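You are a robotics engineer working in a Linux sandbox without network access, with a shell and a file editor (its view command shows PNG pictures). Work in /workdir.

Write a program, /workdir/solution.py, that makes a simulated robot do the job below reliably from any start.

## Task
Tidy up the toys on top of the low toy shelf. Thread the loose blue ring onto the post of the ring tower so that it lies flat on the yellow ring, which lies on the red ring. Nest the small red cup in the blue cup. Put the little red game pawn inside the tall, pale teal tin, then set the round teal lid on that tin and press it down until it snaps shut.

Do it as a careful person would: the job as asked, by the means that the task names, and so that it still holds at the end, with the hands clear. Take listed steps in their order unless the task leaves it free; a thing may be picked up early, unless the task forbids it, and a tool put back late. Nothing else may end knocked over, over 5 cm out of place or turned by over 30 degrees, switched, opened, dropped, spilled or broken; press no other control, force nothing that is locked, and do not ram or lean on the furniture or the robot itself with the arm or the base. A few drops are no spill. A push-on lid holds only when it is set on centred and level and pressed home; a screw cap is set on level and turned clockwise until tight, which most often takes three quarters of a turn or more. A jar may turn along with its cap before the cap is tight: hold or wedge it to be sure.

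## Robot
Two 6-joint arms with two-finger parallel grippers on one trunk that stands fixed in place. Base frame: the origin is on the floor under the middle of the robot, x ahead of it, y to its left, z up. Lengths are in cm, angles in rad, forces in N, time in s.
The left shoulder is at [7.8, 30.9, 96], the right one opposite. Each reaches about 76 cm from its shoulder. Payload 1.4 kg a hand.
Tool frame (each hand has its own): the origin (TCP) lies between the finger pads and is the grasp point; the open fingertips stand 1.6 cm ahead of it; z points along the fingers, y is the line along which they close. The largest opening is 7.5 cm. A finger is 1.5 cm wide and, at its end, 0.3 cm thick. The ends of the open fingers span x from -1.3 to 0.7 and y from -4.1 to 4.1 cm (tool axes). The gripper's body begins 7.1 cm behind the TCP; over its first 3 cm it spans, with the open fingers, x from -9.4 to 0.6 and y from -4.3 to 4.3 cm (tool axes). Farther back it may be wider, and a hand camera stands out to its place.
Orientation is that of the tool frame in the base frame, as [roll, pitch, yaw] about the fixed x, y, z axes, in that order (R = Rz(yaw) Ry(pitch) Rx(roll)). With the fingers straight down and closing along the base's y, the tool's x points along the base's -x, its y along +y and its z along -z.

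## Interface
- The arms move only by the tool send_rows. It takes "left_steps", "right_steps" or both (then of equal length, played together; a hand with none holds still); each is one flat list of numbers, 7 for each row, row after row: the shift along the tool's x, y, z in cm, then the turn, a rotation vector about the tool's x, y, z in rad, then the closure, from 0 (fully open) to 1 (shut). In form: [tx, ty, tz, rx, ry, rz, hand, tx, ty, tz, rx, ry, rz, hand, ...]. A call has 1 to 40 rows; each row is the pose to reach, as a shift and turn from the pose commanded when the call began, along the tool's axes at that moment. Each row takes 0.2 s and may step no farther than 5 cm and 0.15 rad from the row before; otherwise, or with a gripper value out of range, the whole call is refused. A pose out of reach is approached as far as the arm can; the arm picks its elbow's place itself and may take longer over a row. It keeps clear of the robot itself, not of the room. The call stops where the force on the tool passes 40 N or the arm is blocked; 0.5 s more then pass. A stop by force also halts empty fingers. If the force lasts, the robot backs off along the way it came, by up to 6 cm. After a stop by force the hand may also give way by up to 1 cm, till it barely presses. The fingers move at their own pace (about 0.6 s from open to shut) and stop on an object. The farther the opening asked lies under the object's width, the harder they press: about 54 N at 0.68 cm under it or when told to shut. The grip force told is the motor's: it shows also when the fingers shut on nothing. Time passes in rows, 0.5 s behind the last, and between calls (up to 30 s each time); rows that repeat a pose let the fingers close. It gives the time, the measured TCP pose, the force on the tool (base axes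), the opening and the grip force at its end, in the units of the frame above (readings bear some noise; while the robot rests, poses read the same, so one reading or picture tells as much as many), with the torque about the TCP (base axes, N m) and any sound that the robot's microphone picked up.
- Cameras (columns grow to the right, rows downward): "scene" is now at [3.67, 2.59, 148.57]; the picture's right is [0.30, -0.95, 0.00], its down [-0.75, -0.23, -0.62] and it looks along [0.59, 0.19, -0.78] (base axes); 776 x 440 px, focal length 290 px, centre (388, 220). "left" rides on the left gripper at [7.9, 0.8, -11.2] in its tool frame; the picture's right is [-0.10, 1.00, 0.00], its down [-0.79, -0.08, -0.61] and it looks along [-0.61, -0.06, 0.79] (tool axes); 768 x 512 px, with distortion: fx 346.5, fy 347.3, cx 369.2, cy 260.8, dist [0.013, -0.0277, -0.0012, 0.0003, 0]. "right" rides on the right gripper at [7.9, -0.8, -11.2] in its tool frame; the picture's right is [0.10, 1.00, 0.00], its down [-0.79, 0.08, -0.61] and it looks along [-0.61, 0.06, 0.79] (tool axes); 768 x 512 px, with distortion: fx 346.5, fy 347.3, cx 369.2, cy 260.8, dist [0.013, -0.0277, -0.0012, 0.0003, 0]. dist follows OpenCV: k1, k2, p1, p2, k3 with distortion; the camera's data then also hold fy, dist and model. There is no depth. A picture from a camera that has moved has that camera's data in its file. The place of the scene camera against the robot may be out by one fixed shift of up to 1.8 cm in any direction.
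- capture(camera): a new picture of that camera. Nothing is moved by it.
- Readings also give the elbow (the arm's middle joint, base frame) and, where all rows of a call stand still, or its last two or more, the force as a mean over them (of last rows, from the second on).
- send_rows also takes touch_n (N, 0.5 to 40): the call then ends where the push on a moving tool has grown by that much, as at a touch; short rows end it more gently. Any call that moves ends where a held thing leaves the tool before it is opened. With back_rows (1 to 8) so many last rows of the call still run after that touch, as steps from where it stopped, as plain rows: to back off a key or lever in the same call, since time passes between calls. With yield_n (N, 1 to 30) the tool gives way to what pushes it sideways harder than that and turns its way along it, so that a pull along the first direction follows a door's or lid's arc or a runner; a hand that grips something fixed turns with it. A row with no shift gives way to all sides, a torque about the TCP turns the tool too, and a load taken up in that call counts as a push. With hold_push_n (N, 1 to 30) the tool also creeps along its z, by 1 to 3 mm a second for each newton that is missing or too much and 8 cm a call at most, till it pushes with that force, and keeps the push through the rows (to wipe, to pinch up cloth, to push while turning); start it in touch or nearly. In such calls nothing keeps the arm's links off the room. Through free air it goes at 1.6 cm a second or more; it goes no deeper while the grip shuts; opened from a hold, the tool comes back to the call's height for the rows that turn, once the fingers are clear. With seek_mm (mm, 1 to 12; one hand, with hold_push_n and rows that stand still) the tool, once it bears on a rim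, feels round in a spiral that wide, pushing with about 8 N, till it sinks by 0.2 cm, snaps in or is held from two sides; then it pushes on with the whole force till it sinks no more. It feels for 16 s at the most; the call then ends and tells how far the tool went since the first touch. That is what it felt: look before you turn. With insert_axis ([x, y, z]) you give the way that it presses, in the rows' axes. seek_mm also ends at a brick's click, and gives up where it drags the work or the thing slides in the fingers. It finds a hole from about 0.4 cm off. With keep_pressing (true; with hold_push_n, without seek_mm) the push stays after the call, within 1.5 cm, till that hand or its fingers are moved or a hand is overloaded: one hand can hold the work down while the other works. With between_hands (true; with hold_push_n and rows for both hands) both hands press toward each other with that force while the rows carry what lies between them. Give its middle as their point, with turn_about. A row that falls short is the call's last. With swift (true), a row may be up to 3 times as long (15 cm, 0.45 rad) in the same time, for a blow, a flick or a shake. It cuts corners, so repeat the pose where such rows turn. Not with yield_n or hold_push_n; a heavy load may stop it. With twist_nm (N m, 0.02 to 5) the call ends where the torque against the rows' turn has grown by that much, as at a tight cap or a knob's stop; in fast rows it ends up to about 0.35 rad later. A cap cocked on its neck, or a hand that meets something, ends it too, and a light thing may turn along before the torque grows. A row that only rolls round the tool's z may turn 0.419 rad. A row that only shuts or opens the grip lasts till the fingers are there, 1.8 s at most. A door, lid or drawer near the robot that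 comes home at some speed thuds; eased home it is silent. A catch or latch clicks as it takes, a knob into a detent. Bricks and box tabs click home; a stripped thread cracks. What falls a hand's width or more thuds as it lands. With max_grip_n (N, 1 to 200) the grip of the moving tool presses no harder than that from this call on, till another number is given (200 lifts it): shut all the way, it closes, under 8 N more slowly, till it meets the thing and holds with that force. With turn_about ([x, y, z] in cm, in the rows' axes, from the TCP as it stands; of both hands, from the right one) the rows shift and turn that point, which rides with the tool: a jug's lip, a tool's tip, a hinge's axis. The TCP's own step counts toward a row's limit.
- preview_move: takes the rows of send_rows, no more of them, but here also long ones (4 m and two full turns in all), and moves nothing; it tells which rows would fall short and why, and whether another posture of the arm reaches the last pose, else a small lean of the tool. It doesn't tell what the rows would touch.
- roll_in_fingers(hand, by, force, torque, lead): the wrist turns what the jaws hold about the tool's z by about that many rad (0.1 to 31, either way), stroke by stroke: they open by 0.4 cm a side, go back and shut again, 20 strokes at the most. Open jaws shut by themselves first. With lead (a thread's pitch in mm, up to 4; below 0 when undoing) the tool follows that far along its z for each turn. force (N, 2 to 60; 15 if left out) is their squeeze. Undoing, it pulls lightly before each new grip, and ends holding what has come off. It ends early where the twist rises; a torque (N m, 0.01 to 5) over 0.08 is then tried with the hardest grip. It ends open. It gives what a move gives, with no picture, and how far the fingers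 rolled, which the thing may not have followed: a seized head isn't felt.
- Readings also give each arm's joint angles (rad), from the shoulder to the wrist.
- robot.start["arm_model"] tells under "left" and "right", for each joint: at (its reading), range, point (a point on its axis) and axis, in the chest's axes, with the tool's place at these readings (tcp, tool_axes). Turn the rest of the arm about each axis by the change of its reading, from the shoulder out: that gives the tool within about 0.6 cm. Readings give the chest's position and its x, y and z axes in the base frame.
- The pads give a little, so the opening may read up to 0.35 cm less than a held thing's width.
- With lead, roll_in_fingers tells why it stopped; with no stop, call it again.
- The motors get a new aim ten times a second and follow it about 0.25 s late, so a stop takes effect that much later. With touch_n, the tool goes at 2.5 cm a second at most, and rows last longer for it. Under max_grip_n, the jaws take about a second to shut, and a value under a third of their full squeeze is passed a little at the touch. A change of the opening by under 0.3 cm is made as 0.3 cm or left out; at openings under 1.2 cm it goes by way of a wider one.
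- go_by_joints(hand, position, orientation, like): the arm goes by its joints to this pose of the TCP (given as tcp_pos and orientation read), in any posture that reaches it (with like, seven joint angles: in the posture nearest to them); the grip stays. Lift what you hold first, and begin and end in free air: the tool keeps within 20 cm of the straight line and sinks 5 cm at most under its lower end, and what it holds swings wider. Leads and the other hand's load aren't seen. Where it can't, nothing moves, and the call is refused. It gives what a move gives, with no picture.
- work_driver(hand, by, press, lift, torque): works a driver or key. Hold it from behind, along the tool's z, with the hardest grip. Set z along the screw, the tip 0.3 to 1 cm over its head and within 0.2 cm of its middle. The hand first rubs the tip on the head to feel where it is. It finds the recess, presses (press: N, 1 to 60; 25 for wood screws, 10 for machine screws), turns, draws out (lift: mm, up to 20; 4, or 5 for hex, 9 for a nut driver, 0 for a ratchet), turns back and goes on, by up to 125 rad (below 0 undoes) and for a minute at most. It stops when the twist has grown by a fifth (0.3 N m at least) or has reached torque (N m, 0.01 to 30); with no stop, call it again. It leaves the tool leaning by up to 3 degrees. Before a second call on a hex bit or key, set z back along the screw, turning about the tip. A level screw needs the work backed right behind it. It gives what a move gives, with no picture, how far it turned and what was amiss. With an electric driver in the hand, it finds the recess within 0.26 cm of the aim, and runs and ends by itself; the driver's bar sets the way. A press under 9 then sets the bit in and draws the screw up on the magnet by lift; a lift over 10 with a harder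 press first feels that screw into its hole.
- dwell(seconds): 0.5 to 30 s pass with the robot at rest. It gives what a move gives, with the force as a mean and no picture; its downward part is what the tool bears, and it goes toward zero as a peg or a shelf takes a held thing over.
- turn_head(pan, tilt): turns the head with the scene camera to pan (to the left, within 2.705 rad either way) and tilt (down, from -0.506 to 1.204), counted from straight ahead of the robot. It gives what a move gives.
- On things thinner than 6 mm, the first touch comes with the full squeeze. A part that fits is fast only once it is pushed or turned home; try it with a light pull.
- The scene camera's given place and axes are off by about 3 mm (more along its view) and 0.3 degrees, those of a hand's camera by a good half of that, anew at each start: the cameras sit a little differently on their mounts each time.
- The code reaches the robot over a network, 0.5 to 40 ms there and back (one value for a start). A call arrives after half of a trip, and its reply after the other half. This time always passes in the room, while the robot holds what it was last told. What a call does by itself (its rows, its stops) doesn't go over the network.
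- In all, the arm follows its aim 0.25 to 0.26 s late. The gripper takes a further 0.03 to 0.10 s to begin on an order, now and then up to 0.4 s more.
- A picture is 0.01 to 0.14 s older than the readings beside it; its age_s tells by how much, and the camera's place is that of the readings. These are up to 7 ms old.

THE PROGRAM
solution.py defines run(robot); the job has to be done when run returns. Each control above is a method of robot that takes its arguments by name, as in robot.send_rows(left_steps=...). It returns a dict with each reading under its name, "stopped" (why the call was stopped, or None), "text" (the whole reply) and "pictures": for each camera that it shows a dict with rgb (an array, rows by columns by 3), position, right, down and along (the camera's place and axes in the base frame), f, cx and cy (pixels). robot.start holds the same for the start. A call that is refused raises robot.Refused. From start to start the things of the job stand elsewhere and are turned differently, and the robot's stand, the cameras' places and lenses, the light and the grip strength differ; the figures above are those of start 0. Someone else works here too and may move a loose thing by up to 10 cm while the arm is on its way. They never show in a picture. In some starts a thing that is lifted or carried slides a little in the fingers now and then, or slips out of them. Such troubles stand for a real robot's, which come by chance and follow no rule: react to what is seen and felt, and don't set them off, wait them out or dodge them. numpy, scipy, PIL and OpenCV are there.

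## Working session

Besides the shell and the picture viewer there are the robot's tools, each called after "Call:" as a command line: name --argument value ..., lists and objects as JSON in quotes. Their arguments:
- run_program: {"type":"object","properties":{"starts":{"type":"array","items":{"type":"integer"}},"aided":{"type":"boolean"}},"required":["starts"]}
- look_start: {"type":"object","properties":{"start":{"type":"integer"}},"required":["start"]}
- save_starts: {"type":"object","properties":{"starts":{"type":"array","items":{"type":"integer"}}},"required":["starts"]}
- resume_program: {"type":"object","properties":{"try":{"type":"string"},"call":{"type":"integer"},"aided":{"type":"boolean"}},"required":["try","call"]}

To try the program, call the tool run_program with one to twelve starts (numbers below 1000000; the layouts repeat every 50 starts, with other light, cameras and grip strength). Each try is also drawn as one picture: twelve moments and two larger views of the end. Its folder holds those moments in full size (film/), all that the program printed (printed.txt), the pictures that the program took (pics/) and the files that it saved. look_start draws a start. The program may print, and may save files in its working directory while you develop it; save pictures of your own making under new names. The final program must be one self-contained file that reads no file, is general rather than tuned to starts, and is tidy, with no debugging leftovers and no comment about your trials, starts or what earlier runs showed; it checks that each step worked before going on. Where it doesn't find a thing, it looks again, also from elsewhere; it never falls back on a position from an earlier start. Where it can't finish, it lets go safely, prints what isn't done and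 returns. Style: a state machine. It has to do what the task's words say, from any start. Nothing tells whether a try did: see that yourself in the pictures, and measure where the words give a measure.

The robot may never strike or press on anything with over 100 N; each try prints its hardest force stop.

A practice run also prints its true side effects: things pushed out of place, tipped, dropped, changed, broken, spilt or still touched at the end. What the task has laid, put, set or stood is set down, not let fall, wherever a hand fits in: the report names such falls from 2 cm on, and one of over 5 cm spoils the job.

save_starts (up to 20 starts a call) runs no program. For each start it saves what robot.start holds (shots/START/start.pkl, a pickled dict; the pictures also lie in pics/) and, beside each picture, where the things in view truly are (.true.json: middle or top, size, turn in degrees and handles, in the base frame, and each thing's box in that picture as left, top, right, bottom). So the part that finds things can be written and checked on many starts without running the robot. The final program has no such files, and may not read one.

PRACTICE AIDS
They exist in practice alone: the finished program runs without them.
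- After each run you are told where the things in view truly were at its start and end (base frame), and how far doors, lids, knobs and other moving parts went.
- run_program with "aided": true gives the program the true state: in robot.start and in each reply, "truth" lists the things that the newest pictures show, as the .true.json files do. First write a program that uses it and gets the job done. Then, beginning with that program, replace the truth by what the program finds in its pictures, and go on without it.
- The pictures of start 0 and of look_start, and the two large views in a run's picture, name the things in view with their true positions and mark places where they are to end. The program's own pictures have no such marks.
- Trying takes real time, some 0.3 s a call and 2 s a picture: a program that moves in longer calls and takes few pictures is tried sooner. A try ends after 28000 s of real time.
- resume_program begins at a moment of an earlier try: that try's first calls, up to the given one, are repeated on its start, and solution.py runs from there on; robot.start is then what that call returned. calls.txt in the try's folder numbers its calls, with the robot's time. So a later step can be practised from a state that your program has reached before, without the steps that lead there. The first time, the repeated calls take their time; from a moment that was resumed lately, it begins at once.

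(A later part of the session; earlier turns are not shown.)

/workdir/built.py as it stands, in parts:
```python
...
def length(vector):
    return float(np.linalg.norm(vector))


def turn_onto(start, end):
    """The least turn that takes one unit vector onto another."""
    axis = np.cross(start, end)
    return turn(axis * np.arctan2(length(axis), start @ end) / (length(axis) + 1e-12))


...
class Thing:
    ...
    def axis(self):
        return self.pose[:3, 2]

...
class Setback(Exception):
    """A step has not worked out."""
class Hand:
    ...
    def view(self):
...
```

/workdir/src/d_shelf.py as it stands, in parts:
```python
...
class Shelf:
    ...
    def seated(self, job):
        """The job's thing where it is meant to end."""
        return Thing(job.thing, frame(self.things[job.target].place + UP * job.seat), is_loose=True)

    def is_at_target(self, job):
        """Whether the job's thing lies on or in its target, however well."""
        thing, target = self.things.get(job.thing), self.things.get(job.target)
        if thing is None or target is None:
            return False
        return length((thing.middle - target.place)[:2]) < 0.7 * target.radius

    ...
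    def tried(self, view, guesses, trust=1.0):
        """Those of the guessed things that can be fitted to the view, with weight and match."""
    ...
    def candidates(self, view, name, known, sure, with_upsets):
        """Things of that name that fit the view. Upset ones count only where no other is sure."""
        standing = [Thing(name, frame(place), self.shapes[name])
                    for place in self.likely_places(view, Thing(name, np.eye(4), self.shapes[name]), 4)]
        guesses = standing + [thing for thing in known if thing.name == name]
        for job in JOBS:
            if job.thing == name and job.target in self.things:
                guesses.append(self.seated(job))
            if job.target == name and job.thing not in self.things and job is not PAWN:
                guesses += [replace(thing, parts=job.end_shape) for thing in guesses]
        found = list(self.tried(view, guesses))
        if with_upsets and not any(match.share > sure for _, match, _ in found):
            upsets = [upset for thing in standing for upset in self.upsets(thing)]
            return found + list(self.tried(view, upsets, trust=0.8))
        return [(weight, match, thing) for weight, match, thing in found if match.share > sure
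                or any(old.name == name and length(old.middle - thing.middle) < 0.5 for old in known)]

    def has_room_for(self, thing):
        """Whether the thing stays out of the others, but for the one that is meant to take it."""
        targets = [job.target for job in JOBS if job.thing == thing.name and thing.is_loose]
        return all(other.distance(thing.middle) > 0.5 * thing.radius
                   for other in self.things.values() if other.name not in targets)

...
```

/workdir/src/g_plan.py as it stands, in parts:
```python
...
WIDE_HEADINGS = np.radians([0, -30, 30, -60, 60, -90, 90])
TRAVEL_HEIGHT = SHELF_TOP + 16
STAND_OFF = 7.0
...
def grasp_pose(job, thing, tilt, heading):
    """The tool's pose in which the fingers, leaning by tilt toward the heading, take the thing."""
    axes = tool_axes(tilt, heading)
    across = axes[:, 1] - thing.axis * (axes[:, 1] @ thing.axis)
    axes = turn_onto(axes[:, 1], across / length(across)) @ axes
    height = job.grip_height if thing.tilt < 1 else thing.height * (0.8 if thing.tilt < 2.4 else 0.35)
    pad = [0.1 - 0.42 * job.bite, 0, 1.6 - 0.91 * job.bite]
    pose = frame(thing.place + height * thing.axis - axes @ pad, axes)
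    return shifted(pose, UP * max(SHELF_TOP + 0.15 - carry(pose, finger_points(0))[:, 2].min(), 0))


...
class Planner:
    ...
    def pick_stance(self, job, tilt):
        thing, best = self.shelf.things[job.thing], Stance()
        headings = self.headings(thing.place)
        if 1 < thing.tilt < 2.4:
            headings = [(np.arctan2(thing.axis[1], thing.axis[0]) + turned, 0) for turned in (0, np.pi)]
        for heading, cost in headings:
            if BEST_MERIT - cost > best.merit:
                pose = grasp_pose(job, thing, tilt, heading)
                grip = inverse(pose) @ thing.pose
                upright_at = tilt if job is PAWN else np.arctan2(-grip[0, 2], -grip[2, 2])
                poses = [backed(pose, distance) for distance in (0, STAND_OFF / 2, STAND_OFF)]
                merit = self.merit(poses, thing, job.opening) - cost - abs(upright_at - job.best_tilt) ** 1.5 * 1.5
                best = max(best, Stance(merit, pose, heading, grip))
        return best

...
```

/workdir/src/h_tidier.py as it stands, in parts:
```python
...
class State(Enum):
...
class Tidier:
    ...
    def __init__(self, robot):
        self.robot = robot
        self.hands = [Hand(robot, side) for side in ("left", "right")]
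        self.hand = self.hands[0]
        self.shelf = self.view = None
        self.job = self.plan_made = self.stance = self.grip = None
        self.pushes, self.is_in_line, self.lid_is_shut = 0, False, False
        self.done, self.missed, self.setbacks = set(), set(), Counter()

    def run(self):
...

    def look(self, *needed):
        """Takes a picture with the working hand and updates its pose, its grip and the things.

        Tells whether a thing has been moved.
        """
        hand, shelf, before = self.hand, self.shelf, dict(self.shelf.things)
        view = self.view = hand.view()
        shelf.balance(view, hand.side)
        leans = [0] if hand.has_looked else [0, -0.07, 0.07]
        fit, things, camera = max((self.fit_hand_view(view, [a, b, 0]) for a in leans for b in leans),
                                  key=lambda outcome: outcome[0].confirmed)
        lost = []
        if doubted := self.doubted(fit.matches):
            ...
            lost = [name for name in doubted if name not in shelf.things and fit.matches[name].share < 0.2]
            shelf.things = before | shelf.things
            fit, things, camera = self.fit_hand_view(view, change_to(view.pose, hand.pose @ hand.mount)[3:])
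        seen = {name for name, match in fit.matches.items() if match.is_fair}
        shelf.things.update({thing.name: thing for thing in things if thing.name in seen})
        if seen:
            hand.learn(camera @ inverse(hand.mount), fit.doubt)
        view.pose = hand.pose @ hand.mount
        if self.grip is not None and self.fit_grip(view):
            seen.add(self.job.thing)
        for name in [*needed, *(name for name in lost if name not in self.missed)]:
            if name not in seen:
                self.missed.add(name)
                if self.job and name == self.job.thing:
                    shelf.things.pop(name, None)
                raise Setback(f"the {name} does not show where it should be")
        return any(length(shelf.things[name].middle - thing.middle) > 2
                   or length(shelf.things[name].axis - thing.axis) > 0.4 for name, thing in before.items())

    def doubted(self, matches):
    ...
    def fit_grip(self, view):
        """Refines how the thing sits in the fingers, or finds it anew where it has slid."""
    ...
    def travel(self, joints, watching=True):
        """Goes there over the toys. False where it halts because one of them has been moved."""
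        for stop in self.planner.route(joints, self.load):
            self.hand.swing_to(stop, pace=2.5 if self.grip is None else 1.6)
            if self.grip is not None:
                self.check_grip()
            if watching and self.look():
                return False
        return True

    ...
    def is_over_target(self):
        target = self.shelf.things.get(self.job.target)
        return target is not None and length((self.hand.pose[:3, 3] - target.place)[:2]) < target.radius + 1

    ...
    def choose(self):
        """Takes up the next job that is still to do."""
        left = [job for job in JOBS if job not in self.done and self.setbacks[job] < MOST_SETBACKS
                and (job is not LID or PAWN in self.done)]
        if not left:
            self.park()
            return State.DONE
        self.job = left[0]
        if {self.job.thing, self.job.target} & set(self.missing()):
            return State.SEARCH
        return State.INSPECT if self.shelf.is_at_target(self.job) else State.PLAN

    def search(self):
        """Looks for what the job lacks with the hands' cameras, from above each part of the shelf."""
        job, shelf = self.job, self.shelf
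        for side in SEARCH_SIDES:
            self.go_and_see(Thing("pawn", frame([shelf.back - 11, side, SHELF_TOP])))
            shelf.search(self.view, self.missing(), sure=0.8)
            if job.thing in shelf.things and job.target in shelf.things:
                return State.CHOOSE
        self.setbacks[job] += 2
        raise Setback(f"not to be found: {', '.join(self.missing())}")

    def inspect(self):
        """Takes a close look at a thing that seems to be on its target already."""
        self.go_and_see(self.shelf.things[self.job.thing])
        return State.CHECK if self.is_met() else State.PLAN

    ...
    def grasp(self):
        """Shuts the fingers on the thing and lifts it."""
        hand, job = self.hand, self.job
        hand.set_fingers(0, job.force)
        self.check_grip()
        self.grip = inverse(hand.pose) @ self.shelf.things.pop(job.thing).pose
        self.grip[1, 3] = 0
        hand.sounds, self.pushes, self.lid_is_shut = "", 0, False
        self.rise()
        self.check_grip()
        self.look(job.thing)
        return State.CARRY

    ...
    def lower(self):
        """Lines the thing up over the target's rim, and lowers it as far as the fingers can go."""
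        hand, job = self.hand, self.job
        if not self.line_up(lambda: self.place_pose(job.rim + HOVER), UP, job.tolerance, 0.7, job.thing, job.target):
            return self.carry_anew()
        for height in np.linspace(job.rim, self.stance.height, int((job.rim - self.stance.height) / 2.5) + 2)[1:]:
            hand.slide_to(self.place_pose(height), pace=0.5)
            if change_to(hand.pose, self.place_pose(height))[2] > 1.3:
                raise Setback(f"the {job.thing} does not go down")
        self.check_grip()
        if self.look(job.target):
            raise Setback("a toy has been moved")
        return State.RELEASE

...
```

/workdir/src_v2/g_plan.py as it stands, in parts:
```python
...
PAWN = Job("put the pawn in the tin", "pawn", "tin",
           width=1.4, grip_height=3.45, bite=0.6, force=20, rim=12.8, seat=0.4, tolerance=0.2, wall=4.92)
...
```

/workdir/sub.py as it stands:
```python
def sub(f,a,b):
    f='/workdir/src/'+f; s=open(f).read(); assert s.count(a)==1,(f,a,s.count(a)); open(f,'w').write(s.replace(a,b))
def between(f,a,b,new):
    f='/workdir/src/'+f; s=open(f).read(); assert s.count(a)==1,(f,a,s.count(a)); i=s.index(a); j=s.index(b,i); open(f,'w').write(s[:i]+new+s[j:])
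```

```bash
cd /workdir; awk '$1+0>=168 && $1+0<=346' runs/024_start1/log.txt | grep -v "swing" | sed 's/plant\[[^]]*\]//' | cut -c1-185
```

```text
 168.3   head  tower[57.7, 16.2] tin[64.7, -10.2] pawn[46.2, -14.0] lid[60.7, -27.5] blue cup[42.8, -6.7] red cup[48.2, -1.5]
 168.3 SURVEY -> State.CHOOSE
 168.3 CHOOSE -> State.PLAN
 168.3 PLAN -> State.REACH
 168.3   plan red cup right tilt 22 head 34 merit 7.5
 170.1     fingers (7.5,) 7.51 0.1
 176.2   look 26 right d [ 0.21 -0.28  0.38] [-0.  -0.   0.1] tower:61/71 tin:113/152 lid:10/11 blue cup:27/30 red cup:39/66
 176.2        rel [ 5.49  5.01 -0.01] lean [ 0. -0.] T0  grip [ 3.15  0.28 17.95] true [ 5.7  5.2 -1.4 84. ]
 178.1   look 27 right d [ 0.06  0.08 -0.05] [-0.   0.1  0. ] tower:43/56 tin:86/122 blue cup:39/40 red cup:42/81
 178.1        rel [ 5.4   4.98 -0.01] lean [0. 0.] T0  grip [ 2.49  0.31 11.41] true [ 5.7  5.2 -1.4 84. ]
 180.5     slide miss [-0.09 -0.16 -0.26] [-0.3  0.2  0.2] F [-1.1, -0.7, 2.2] w 7.51
 180.5   look 28 right d [ 0.1  -0.04  0.04] [ 0. -0. -0.] tower:31/37 tin:33/49 blue cup:49/50 red cup:68/80
 180.5        rel [7.63 5.57 2.28] lean [-55.4 -14.3] T87  grip [-1.28 -0.48  5.68] true [ 5.7  5.2 -1.4 84. ]
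 180.5 REACH -> State.CHOOSE
 180.5 CHOOSE -> State.PLAN
 180.5 PLAN -> State.REACH
 180.5   plan red cup right tilt 22 head 14 merit -5.9
 182.4     fingers (7.5,) 7.51 0.0
 184.3   look 29 right d [-0.18 -0.04 -0.15] [-0.1 -0.1  0. ] tower:61/72 tin:113/152 lid:8/10 blue cup:29/33 red cup:59/68
 184.3        rel [7.63 5.64 2.28] lean [-55.2 -14.9] T87  grip [ 0.02 -0.68 16.17] true [ 5.7  5.2 -1.4 84. ]
 186.2   look 30 right d [ 0.04 -0.02  0.05] [ 0.  -0.1  0.1] tower:46/58 tin:41/60 pawn:27/30 lid:64/67 blue cup:48/50 red cup:54/65
 186.2        rel [7.62 5.65 2.28] lean [-55.4 -14.2] T87  grip [-1.25  0.04 16.62] true [ 5.7  5.2 -1.4 84. ]
 188.2   look 31 right d [ 0.08 -0.03  0.03] [0.  0.1 0.1] tower:27/29 tin:20/34 pawn:61/65 lid:27/33 blue cup:62/64 red cup:66/75
 188.2        rel [7.64 5.62 2.27] lean [-55.3 -14.5] T87  grip [-2.22 -0.23  8.95] true [ 5.7  5.2 -1.4 84. ]
 190.4     slide miss [-0.19 -0.08 -0.33] [-0.2  0.1  0.1] F [-4.6, -2.7, 1.4] w 7.51
 190.4   look 32 right d [0.1  0.02 0.1 ] [0.1 0.2 0. ] tower:9/10 tin:18/32 pawn:89/93 lid:9/12 blue cup:69/71 red cup:57/79
 190.4        rel [7.67 5.71 2.27] lean [-55.1 -15.4] T87  grip [-2.88  0.03  4.73] true [ 5.7  5.2 -1.4 84. ]
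 192.3     slide miss [-0.02  0.08  0.08] [-0.2 -0.2 -0.2] F [-3.7, -2.4, 2.0] w 7.51
 192.3   look 33 right d [ 0.01 -0.02 -0.03] [-0.  0. -0.] tin:27/46 pawn:62/67 blue cup:68/71 red cup:45/82
 192.3        rel [7.66 5.87 2.28] lean [-54.3 -17.8] T87  grip [-3.22  0.16  2.22] true [ 5.7  5.2 -1.4 84. ]
 192.3 REACH -> State.GRASP
 195.2     fingers (0, 15) 4.99 11.0
 197.3     slide miss [-0.27 -0.36 -0.3 ] [-0.4  0.6  0. ] F [3.3, 2.3, -3.1] w 4.99
 197.3   look 34 right d [-0.02  0.02 -0.09] [ 0. -0.  0.] tower:38/42 tin:29/57 pawn:81/86 lid:13/16 blue cup:66/68
 197.3        rel [6.83 5.24 5.78] lean [-54.3 -17.7] T86  grip [-3.01  0.05  2.19] true [ 4.9  4.7  2.1 83. ]
 197.3 GRASP -> State.CARRY
 197.3 CARRY -> State.SET_DOWN
 204.9   look 35 right d [-0.06 -0.05  0.11] [-0.  -0.2  0. ] tower:38/48 tin:46/75 blue cup:36/37
 204.9        rel [4.49 9.93 8.91] lean [-42.5 -37.3] T81  grip [-2.97  0.07  2.2 ] true [ 3.1  8.7  5.2 78. ]
 207.8     slide miss [-0.17 -0.02 -0.1 ] [-0.2 -0.1  0. ] F [-7.0, -5.6, 2.3] w 4.99
 209.0     fingers (7.5,) 7.48 0.0
 211.7     slide miss [-0.14 -0.06 -0.15] [-0.4  0.4  0.2] F [7.8, 8.2, -1.7] w 7.48
 211.7 SET_DOWN -> State.SURVEY
 221.1   head  tower[57.7, 16.5] tin[64.6, -10.3] pawn[46.0, -14.0] lid[60.6, -27.6] blue cup[42.6, -6.5] red cup[46.2, 2.6]
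 221.1 SURVEY -> State.CHOOSE
 221.1 CHOOSE -> State.PLAN
 221.1 PLAN -> State.REACH
 221.1   plan red cup right tilt 22 head 39 merit 7.5
 222.6     fingers (7.5,) 7.48 0.1
 229.1   look 36 right d [-0.19  0.09 -0.07] [-0.  -0.1 -0.1] tower:105/130 tin:99/147 blue cup:10/11 red cup:62/68
 229.1        rel [ 5.41 10.36  2.28] lean [-44.4 -36.1] T87  grip [ 0.2  -0.31 16.35] true [ 3.9  9.2 -1.4 84. ]
 229.1 REACH -> State.CHOOSE
 229.1 CHOOSE -> State.PLAN
 236.6 PLAN -> State.REACH
 236.6   plan red cup left tilt -8 head -141 merit 3.9
 237.7     fingers (7.5,) 7.51 0.1
 242.7   look 37 left d [-0.19  0.    0.12] [-0.1 -0.3 -0. ] tower:86/104 tin:41/49 pawn:30/33 lid:30/34 blue cup:25/30 red cup:22/25
 242.7        rel [ 5.39 10.52  2.28] lean [-44.5 -35.9] T87  grip [-21.64  10.09  37.28] true [ 3.9  9.2 -1.4 84. ]
 248.8   look 38 left d [-0.04 -0.01  0.04] [ 0.1 -0.1 -0. ] tin:6/7 pawn:9/10 lid:20/21 blue cup:30/39 red cup:64/79
 248.8        rel [ 5.42 10.51  2.28] lean [-44.5 -36. ] T86  grip [ 2.48 -0.03  8.54] true [ 3.9  9.2 -1.4 84. ]
 251.1     slide miss [-0.07  0.01 -0.14] [ 0.1 -0.  -0.1] F [-0.8, 0.9, 1.7] w 7.51
 251.1   look 39 left d [0.05 0.05 0.  ] [-0. -0. -0.] blue cup:17/24 red cup:67/97
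 251.1        rel [ 5.63 10.71  2.28] lean [-43.4 -37.3] T86  grip [2.74 0.03 4.09] true [ 3.9  9.2 -1.4 84. ]
 253.1     slide miss [ 0.11 -0.25  0.01] [-0.3 -0.3 -0.2] F [0.0, -0.6, 1.1] w 7.51
 253.1   look 40 left d [0.06 0.06 0.04] [ 0. -0. -0.] blue cup:12/17 red cup:70/100
 253.1        rel [ 5.87 10.7   2.28] lean [-45.  -35.3] T86  grip [ 2.78 -0.16  1.46] true [ 3.9  9.2 -1.4 84. ]
 254.9     slide miss [-0.07  0.36 -0.08] [0.3 0.1 0.4] F [3.9, -3.3, -1.5] w 7.51
 256.6     slide miss [-0.19  0.11 -0.07] [ 0.2  0.  -0. ] F [-0.1, 0.7, 1.2] w 7.51
 256.6   look 41 left d [0.03 0.02 0.05] [ 0.  -0.1 -0. ] blue cup:11/14 red cup:70/100
 256.6        rel [ 5.87 10.76  2.28] lean [-44.4 -36.1] T86  grip [2.88 0.18 1.41] true [ 3.9  9.2 -1.4 84. ]
 256.6 REACH -> State.GRASP
 259.5     fingers (0, 15) 4.73 14.1
 261.7     slide miss [-0.22  0.36 -0.15] [ 0.6  0.6 -0.1] F [0.6, 0.0, -2.5] w 4.73
 261.7   look 42 left d [ 0.03  0.02 -0.05] [ 0.1 -0.   0. ] pawn:51/55
 261.7        rel [ 5.43 11.35  6.25] lean [-44.7 -35.7] T87  grip [ 3.18 -0.03  0.94] true [ 3.4  9.8  2.6 86. ]
 261.7 GRASP -> State.CARRY
 264.4   look 43 left d [-0.17 -0.11 -0.01] [-0.3  0.3  0.2] tin:15/17 pawn:31/34 lid:43/46 blue cup:26/30
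 264.4        rel [ 3.89 10.33 18.03] lean [-44.5 -35.9] T86  grip [ 3.18 -0.04  0.94] true [ 2.3  9.1 14.4 86. ]
 276.0   look 44 left d [ 0.07  0.   -0.1 ] [0.4 0.2 0.1] tower:12/21 tin:20/44
 276.0        rel [-0.55 -0.4  15.83] lean [ 0.5 -0.2] T1  grip [ 3.18 -0.05  0.94] true [-0.4 -0.2 15.7  0. ]
 278.1   look 45 left d [ 0.07 -0.04 -0.18] [-0.  -0.1 -0.1] tower:129/165 tin:10/40 pawn:45/47 lid:47/79 blue cup:36/39
 278.1        rel [-0.42 -0.19  7.6 ] lean [-0.1 -0.3] T0  grip [ 3.19 -0.05  0.94] true [-0.4 -0.2  7.7  1. ]
 278.1 CARRY -> State.LOWER
 278.1   stance merit 3.5 head -6 height 0.9
 280.3     slide miss [-0.28  0.14 -0.16] [0.5 0.1 0. ] F [-1.3, 2.0, 3.2] w 4.73
 280.3   look 46 left d [-0.02  0.08  0.09] [-0.2  0.  -0.1] tower:164/195 tin:2/8 pawn:75/79 lid:44/79 blue cup:66/69
 280.3        rel [-0.24  0.19  5.13] lean [ 0.1 -0.3] T0  grip [ 3.18 -0.05  0.94] true [-0.2  0.1  5.2  1. ]
 282.2     slide miss [ 0.13  0.11 -0.13] [ 0.6  0.3 -0. ] F [1.1, -1.9, -4.6] w 4.73
 284.0     slide miss [-0.08  0.04 -0.1 ] [ 0.7  0.4 -0.2] F [-2.1, 2.1, 2.6] w 4.73
 284.0   look 47 left d [ 0.03  0.08 -0.02] [-0. -0.  0.] tower:163/195 tin:0/7 pawn:76/80 lid:42/79 blue cup:66/69
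 284.0        rel [-0.03  0.2   5.08] lean [ 0.4 -0.6] T1  grip [ 3.18 -0.06  0.94] true [0.1 0.1 5.1 1. ]
 286.1     slide miss [ 0.09 -0.08 -0.09] [ 0.5  0.2 -0. ] F [-2.2, 3.9, 4.7] w 4.73
 287.6     slide miss [ 0.41 -0.32  0.87] [-1.2 -0.7  0.3] F [-2.3, 2.8, 4.8] w 4.73
 287.6   look 48 left d [-0.08  0.06  0.02] [ 0.  -0.  -0.1] tower:121/136 tin:0/29 pawn:47/71 lid:12/77 blue cup:47/84
 287.6        rel [-0.07  0.06  1.79] lean [-0.7  1.2] T1  grip [ 3.18 -0.06  0.94] true [0.1 0.  1.9 1. ]
 287.6 LOWER -> the tin does not show where it should be
 292.4     slide miss [ 0.13  0.14 -0.13] [0.3 0.1 0.1] F [3.0, -4.6, -6.5] w 4.73
 300.1   look 49 left d [-0.06 -0.12 -0.01] [0.4 0.1 0.5] tower:64/78 tin:35/64 pawn:2/3 blue cup:46/50
 300.1        rel [-7.51  7.   17.78] lean [ 34.7 -32.9] T57  grip [ 3.19 -0.04  0.94] true [-6.3  5.9 14.9 57. ]
 300.1 RECOVER -> State.CARRY
 305.8   look 50 left d [ 0.05 -0.08 -0.13] [ 0.2  0.2 -0. ] tower:20/22 tin:20/45
 305.8        rel [ 0.01  0.02 15.46] lean [ 0.6 -0.8] T1  grip [ 3.19 -0.05  0.94] true [ 0.1  0.2 15.5  1. ]
 307.9   look 51 left d [ 0.14 -0.02  0.11] [-0.1 -0.1 -0.1] tower:126/162 tin:8/41 pawn:43/45 lid:51/83 blue cup:34/38
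 307.9        rel [0.25 0.21 7.7 ] lean [ 0.1 -0.1] T0  grip [ 3.19 -0.06  0.94] true [0.1 0.3 7.8 1. ]
 307.9 CARRY -> State.LOWER
 307.9   stance merit 3.5 head -5 height 0.9
 310.1     slide miss [-0.07  0.14 -0.32] [ 0.6  0.5 -0.2] F [-1.1, 3.3, 2.2] w 4.73
 310.1   look 52 left d [-0.05  0.09  0.04] [-0.1  0.1 -0. ] tower:162/195 tin:0/6 pawn:74/78 lid:45/80 blue cup:65/71
 310.1        rel [-0.18  0.33  4.93] lean [ 0.6 -0.5] T1  grip [ 3.18 -0.06  0.94] true [-0.1  0.3  5.   1. ]
 312.3     slide miss [-0.22 -0.   -0.06] [ 0.8  0.4 -0.2] F [1.9, -1.2, -3.1] w 4.73
 314.0     slide miss [-0.13  0.05  0.  ] [ 0.4  0.3 -0.2] F [-3.0, 1.1, 2.6] w 4.73
 314.0   look 53 left d [-0.01 -0.01 -0.03] [ 0.  -0.1 -0. ] tower:160/191 tin:2/10 pawn:78/81 lid:40/78 blue cup:63/67
 314.0        rel [-0.16  0.03  5.17] lean [ 0.2 -0.4] T0  grip [ 3.19 -0.06  0.94] true [-0.1  0.   5.2  1. ]
 316.1     slide miss [ 0.03  0.06 -0.04] [0.5 0.2 0.1] F [-2.3, 1.0, 2.4] w 4.73
 317.7     slide miss [ 0.28 -0.56  0.84] [-1.7 -1.   0.1] F [-1.5, 1.9, 4.1] w 4.73
 317.7   look 54 left d [-0.03  0.12  0.04] [ 0.  0. -0.] tower:119/134 tin:0/29 pawn:49/74 lid:12/81 blue cup:48/84
 317.7        rel [-0.08  0.06  1.79] lean [-0.9  1.6] T2  grip [ 3.19 -0.06  0.94] true [0.  0.  1.8 1. ]
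 317.7 LOWER -> the lid does not show where it should be
 322.4     slide miss [-0.02  0.01 -0.17] [ 0.6  0.3 -0.1] F [1.7, -2.8, -2.8] w 4.73
 322.4 RECOVER -> State.SET_DOWN
 330.1   look 55 left d [ 0.11 -0.21 -0.  ] [ 0.1 -0.1  0.2] tower:136/185 tin:49/91 lid:19/52 blue cup:52/55
 330.1        rel [-0.4  13.18  6.49] lean [20.4  0.3] T21  grip [ 3.19 -0.04  0.93] true [ 0.2 13.5  5.4 22. ]
 333.1     slide miss [-0.22  0.16 -0.25] [0.5 0.2 0. ] F [-2.3, 1.3, 2.3] w 4.73
 334.2     fingers (7.5,) 7.51 0.0
 336.9     slide miss [0.1  0.01 0.13] [ 0.   0.1 -0. ] F [2.6, -2.2, -3.0] w 7.51
 336.9 SET_DOWN -> State.SURVEY
 345.7   head  tower[57.6, 16.3] tin[64.6, -10.6] pawn[45.9, -14.1] lid[60.9, -27.7] blue cup[43.2, -7.2] red cup[46.2, 6.2]
 345.7 SURVEY -> State.CHOOSE
 345.7 CHOOSE -> State.PLAN
 345.7 PLAN -> State.REACH
 345.7   plan red cup left tilt 22 head -31 merit 7.5
```

```bash
cd /workdir; python - <<'EOF'
from sub import *
between('d_shelf.py','        found = list(self.tried(view, guesses))','    def has_room_for','''        found = sorted(self.tried(view, guesses), key=lambda candidate: -candidate[0])
        if found and found[0][1].share > sure:
            return [candidate for candidate in found if candidate[1].share > sure]
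        upsets = [upset for thing in standing for upset in self.upsets(thing)]
        return found + list(self.tried(view, upsets, trust=0.8)) if with_upsets else []

''')
sub('g_plan.py','''    across = axes[:, 1] - thing.axis * (axes[:, 1] @ thing.axis)
    axes = turn_onto(axes[:, 1], across / length(across)) @ axes
''','''    if job is not PAWN:
        across = axes[:, 1] - thing.axis * (axes[:, 1] @ thing.axis)
        axes = turn_onto(axes[:, 1], across / length(across)) @ axes
''')
sub('g_plan.py','''            headings = [(np.arctan2(thing.axis[1], thing.axis[0]) + turned, 0) for turned in (0, np.pi)]
''','''            headings = [(np.arctan2(thing.axis[1], thing.axis[0]) + end + turned, 2 * abs(turned))
                        for turned in (PAWN_SKEWS if job is PAWN else [0]) for end in (0, np.pi)]
''')
sub('g_plan.py','TRAVEL_HEIGHT =','PAWN_SKEWS = np.radians([0, -25, 25, -50, 50])\nTRAVEL_HEIGHT =')
sub('h_tidier.py','''    def look(self, *needed):
        """Takes a picture with the working hand and updates its pose, its grip and the things.

        Tells whether a thing has been moved.
        """''','''    def look(self, *needed, wary=False):
        """Takes a picture with the working hand and updates its pose, its grip and the things.

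        Tells which things have been moved. A needed one has to show; if wary, so has any in view.
        """''')
sub('h_tidier.py','''        if self.grip is not None and self.fit_grip(view):
''','''        if self.grip is not None and (self.fit_grip(view) or self.job is PAWN):
''')
sub('h_tidier.py','''for name in lost if name not in self.missed)]''','''for name in lost if wary and name not in self.missed)]''')
sub('h_tidier.py','''        return any(length(shelf.things[name].middle - thing.middle) > 2
                   or length(shelf.things[name].axis - thing.axis) > 0.4 for name, thing in before.items())
''','''        return [name for name, thing in before.items() if length(shelf.things[name].middle - thing.middle) > 2
                or length(shelf.things[name].axis - thing.axis) > 0.4]
''')
sub('h_tidier.py','if watching and self.look():','if watching and self.look(wary=True):')
sub('h_tidier.py','''        if self.look(job.target):
            raise Setback("a toy has been moved")
        return State.RELEASE''','''        if job.target in self.look(job.target):
            raise Setback(f"the {job.target} has been moved")
        return State.RELEASE''')
sub('h_tidier.py','''            self.grip = None
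            if self.is_over_target():
                self.shelf.things[job.thing] = self.shelf.seated(job)
''','''            self.grip, self.fell_over_target = None, self.is_over_target()
''')
sub('h_tidier.py','''        self.setbacks[job] += 2
        raise Setback(f"not to be found''','''        if job is PAWN and self.fell_over_target and job.target in shelf.things:
            shelf.things[job.thing] = shelf.seated(job)
            return State.CHECK
        self.setbacks[job] += 2
        raise Setback(f"not to be found''')
sub('h_tidier.py','''        """Looks for what the job lacks with the hands' cameras, from above each part of the shelf."""''','''        """Looks for what the job lacks with the hands' cameras, from above each part of the shelf.

        A pawn that has slipped out right over the tin and lies nowhere else is in the tin.
        """''')
sub('h_tidier.py','''        self.pushes, self.is_in_line, self.lid_is_shut = 0, False, False
        self.done''','''        self.pushes, self.is_in_line, self.lid_is_shut, self.fell_over_target = 0, False, False, False
        self.done''')
sub('h_tidier.py','''        hand.sounds, self.pushes, self.lid_is_shut = "", 0, False
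''','''        hand.sounds, self.pushes, self.lid_is_shut, self.fell_over_target = "", 0, False, False
''')
sub('h_tidier.py','''        return State.INSPECT if self.shelf.is_at_target(self.job) else State.PLAN
''','''        has_fallen = self.shelf.things[self.job.thing].tilt > 0.3
        return State.INSPECT if has_fallen or self.shelf.is_at_target(self.job) else State.PLAN
''')
sub('h_tidier.py','"""Takes a close look at a thing that seems to be on its target already."""','"""Takes a close look at a thing that seems to have fallen over or to be on its target."""')
EOF
grep -n "is_at_target" src/*.py
```

```text
src/d_shelf.py:61:    def is_at_target(self, job):
src/h_tidier.py:99:            if self.shelf.is_at_target(self.job):
src/h_tidier.py:165:        if not shelf.is_at_target(job):
src/h_tidier.py:295:        return State.INSPECT if has_fallen or self.shelf.is_at_target(self.job) else State.PLAN
```

```bash
cd /workdir && cat mk.sh && wc -l src/*.py && cat src/a_base.py src/b_shapes.py src/b_tasks.py
```

```text
#!/bin/bash
cd /workdir; cat src/*.py > built.py; cat built.py "$@" > solution.py; python -m py_compile solution.py && wc -l solution.py
   78 src/a_base.py
   97 src/b_shapes.py
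   52 src/b_tasks.py
  253 src/c_vision.py
  153 src/d_shelf.py
  114 src/e_hand_shape.py
  208 src/f_hand.py
  237 src/g_plan.py
  498 src/h_tidier.py
 1690 total
"""Tidies the toy shelf: ring on the tower, cup in cup, pawn in the tin, lid on the tin.

Lengths are in cm, angles in rad, poses are 4 x 4 matrices in the base frame.
"""
from collections import Counter
from contextlib import suppress
from dataclasses import dataclass, field, replace
from enum import Enum, auto
from functools import cache

import cv2
import numpy as np
from scipy.linalg import block_diag
from scipy.spatial.transform import Rotation

UP = np.array([0.0, 0.0, 1.0])
SHELF_TOP = 70.0


# ----------------------------------------------------------------------------- geometry

def turn(vector):
    return cv2.Rodrigues(np.asarray(vector, float))[0]


def turn_vector(matrix):
    return Rotation.from_matrix(matrix).as_rotvec()


def frame(place, axes=None):
    pose = np.eye(4)
    pose[:3, 3] = place
    if axes is not None:
        pose[:3, :3] = axes
    return pose


def inverse(pose):
    axes = pose[:3, :3].T
    return frame(-axes @ pose[:3, 3], axes)


def carry(pose, points):
    return np.asarray(points) @ pose[:3, :3].T + pose[:3, 3]


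def shifted(pose, shift):
    return frame(pose[:3, 3] + shift, pose[:3, :3])


def nudged(pose, change):
    """The pose shifted by change[:3] and turned about its origin by change[3:]."""
    return frame(pose[:3, 3] + change[:3], turn(change[3:]) @ pose[:3, :3])


def change_to(goal, pose):
    """The change that nudges the pose to the goal."""
    return np.r_[goal[:3, 3] - pose[:3, 3], turn_vector(goal[:3, :3] @ pose[:3, :3].T)]


def length(vector):
    return float(np.linalg.norm(vector))


def turn_onto(start, end):
    """The least turn that takes one unit vector onto another."""
    axis = np.cross(start, end)
    return turn(axis * np.arctan2(length(axis), start @ end) / (length(axis) + 1e-12))


def spread(aside, up, lean, about):
    """The covariance of a pose that is in doubt by these amounts."""
    return np.diag(np.array([aside, aside, up, lean, lean, about]) ** 2)


def box_corners(xs, ys, zs):
    return np.array([(x, y, z) for x in xs for y in ys for z in zs], float)


# ----------------------------------------------------------------------------- the toys

@dataclass
class Part:
    """A convex solid of revolution, given by (radius, height) pairs, or a flat opening."""
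    look: str
    profile: list

    def __post_init__(self):
        self.radii, self.heights = np.array(self.profile, float).T
        self.is_opening = len(self.profile) == 1
        angles = np.linspace(0, 2 * np.pi, 48, endpoint=False)
        self.points = np.vstack([np.c_[r * np.cos(angles), r * np.sin(angles), np.full(48, z)]
                                 for r, z in self.profile])


SHAPES = {
    "ring": [Part("blue", [(2.85, 0), (3.18, 0.32), (3.19, 1.42), (2.92, 1.76)]),
             Part("dark", [(1.27, 1.8)])],
    "tower": [Part("yellow", [(3.66, 3.5), (3.9, 3.78), (3.89, 4.83), (3.62, 5.18)]),
              Part("red", [(4.3, 1.68), (4.52, 1.9), (4.54, 3.06), (4.35, 3.38)]),
              Part("plain", [(0.9, 5.2), (0.9, 12.0)]),
              Part(None, [(5.5, 0), (5.5, 1.6)])],
    "red cup": [Part("red", [(2.02, 0), (2.37, 1.08), (2.54, 4.03)])],
    "blue cup": [Part("blue", [(2.35, 0), (2.8, 1.22), (2.94, 4.2)])],
    "pawn": [Part("red", [(1.25, 0), (1.27, 0.42), (0.42, 1.27)]),
             Part("red", [(0.45, 1.3), (0.36, 2.9)]),
             Part("red", [(0.42, 2.9), (0.7, 3.43), (0.28, 4.3)])],
    "tin": [Part("dark", [(4.9, 12.82)]),
            Part("teal", [(5.02, 0), (5.0, 12.8)])],
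    "lid": [Part("teal", [(5.12, 0.05), (5.14, 1.05)]),
            Part("teal", [(1.02, 2.45), (1.25, 2.72), (1.22, 3.25)]),
            Part(None, [(0.6, 1.05), (0.6, 2.45)])],
    "plant": [Part(None, [(10.0, 0), (18.0, 12.0), (18.0, 32.0)])],
}
TOYS = ("tower", "tin", "lid", "blue cup", "ring", "red cup", "pawn")
# The angles from the vertical at which a toy's axis comes to rest when it has fallen over.
FALLEN_TILTS = {"red cup": (1.51, np.pi), "pawn": (1.76,)}


@dataclass
class Thing:
    """A toy. Its frame lies in the middle of its foot, with z along its axis.

    A loose one need not rest squarely on the shelf.
    """
    name: str
    pose: np.ndarray
    parts: list = None
    is_loose: bool = False

    def __post_init__(self):
        self.parts = self.parts or SHAPES[self.name]

    @property
    def place(self):
        return self.pose[:3, 3]

    @property
    def axis(self):
        return self.pose[:3, 2]

    @property
    def tilt(self):
        return float(np.arccos(np.clip(self.axis[2], -1, 1)))

    @property
    def middle(self):
        return self.place + self.axis * self.height / 2

    @property
    def radius(self):
        return max(part.radii.max() for part in self.parts)

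    @property
    def height(self):
        return max(part.heights.max() for part in self.parts)

    @property
    def points(self):
        return carry(self.pose, np.vstack([part.points[::4] for part in self.parts]))

    def distance(self, points):
        """About how far the points lie outside the thing, taken as solid."""
        local = carry(inverse(self.pose), points)
        out, up = np.hypot(local[..., 0], local[..., 1]), local[..., 2]
        nearest = np.inf
        for part in self.parts:
            if not part.is_opening:
                aside = out - np.interp(up, part.heights, part.radii)
                beyond = np.maximum(part.heights[0] - up, up - part.heights[-1])
                gap = np.where((aside > 0) & (beyond > 0), np.hypot(aside, beyond),
                               np.maximum(aside, beyond))
                nearest = np.minimum(nearest, gap)
        return nearest



# ----------------------------------------------------------------------------- the jobs

FULL_OPENING = 7.5


@dataclass(frozen=True)
class Job:
    """The thing is gripped at grip_height, where it is so wide, bite cm behind the fingertips.

    Its foot has to pass the target's rim and go down to the seat. A target's wall, given by its
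    radius, may keep the fingers from taking it all the way.
    """
    wording: str
    thing: str
    target: str
    width: float
    grip_height: float
    bite: float
    force: float
    rim: float
    seat: float
    tolerance: float
    wall: float = 0.0
    best_tilt: float = 0.4

    @property
    def opening(self):
        return min(self.width + 2.4, FULL_OPENING)

    @property
    def release_opening(self):
        return min(self.width + 1.0, FULL_OPENING) if self.wall else self.opening

    @property
    def end_shape(self):
        """The target's parts, with those of the seated thing if that shows above the wall."""
        parts = [Part(part.look, [(radius, height + self.seat) for radius, height in part.profile])
                 for part in SHAPES[self.thing] if not part.is_opening]
        return SHAPES[self.target] + parts * bool(not self.wall or parts[-1].heights[-1] > self.rim)


RING = Job("thread the blue ring onto the post", "ring", "tower",
           width=6.4, grip_height=1.45, bite=0.9, force=25, rim=12.0, seat=5.2, tolerance=0.12)
CUP = Job("nest the red cup in the blue cup", "red cup", "blue cup",
          width=5.1, grip_height=3.95, bite=0.9, force=15, rim=4.2, seat=0.9, tolerance=0.2, wall=2.85)
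PAWN = Job("put the pawn in the tin", "pawn", "tin",
           width=1.4, grip_height=3.45, bite=0.6, force=20, rim=12.8, seat=0.4, tolerance=0.2, wall=4.92)
LID = Job("press the lid onto the tin", "lid", "tin",
          width=2.46, grip_height=3.0, bite=1.3, force=45, rim=12.8, seat=12.8, tolerance=0.13, best_tilt=0.55)
JOBS = (RING, CUP, PAWN, LID)
```

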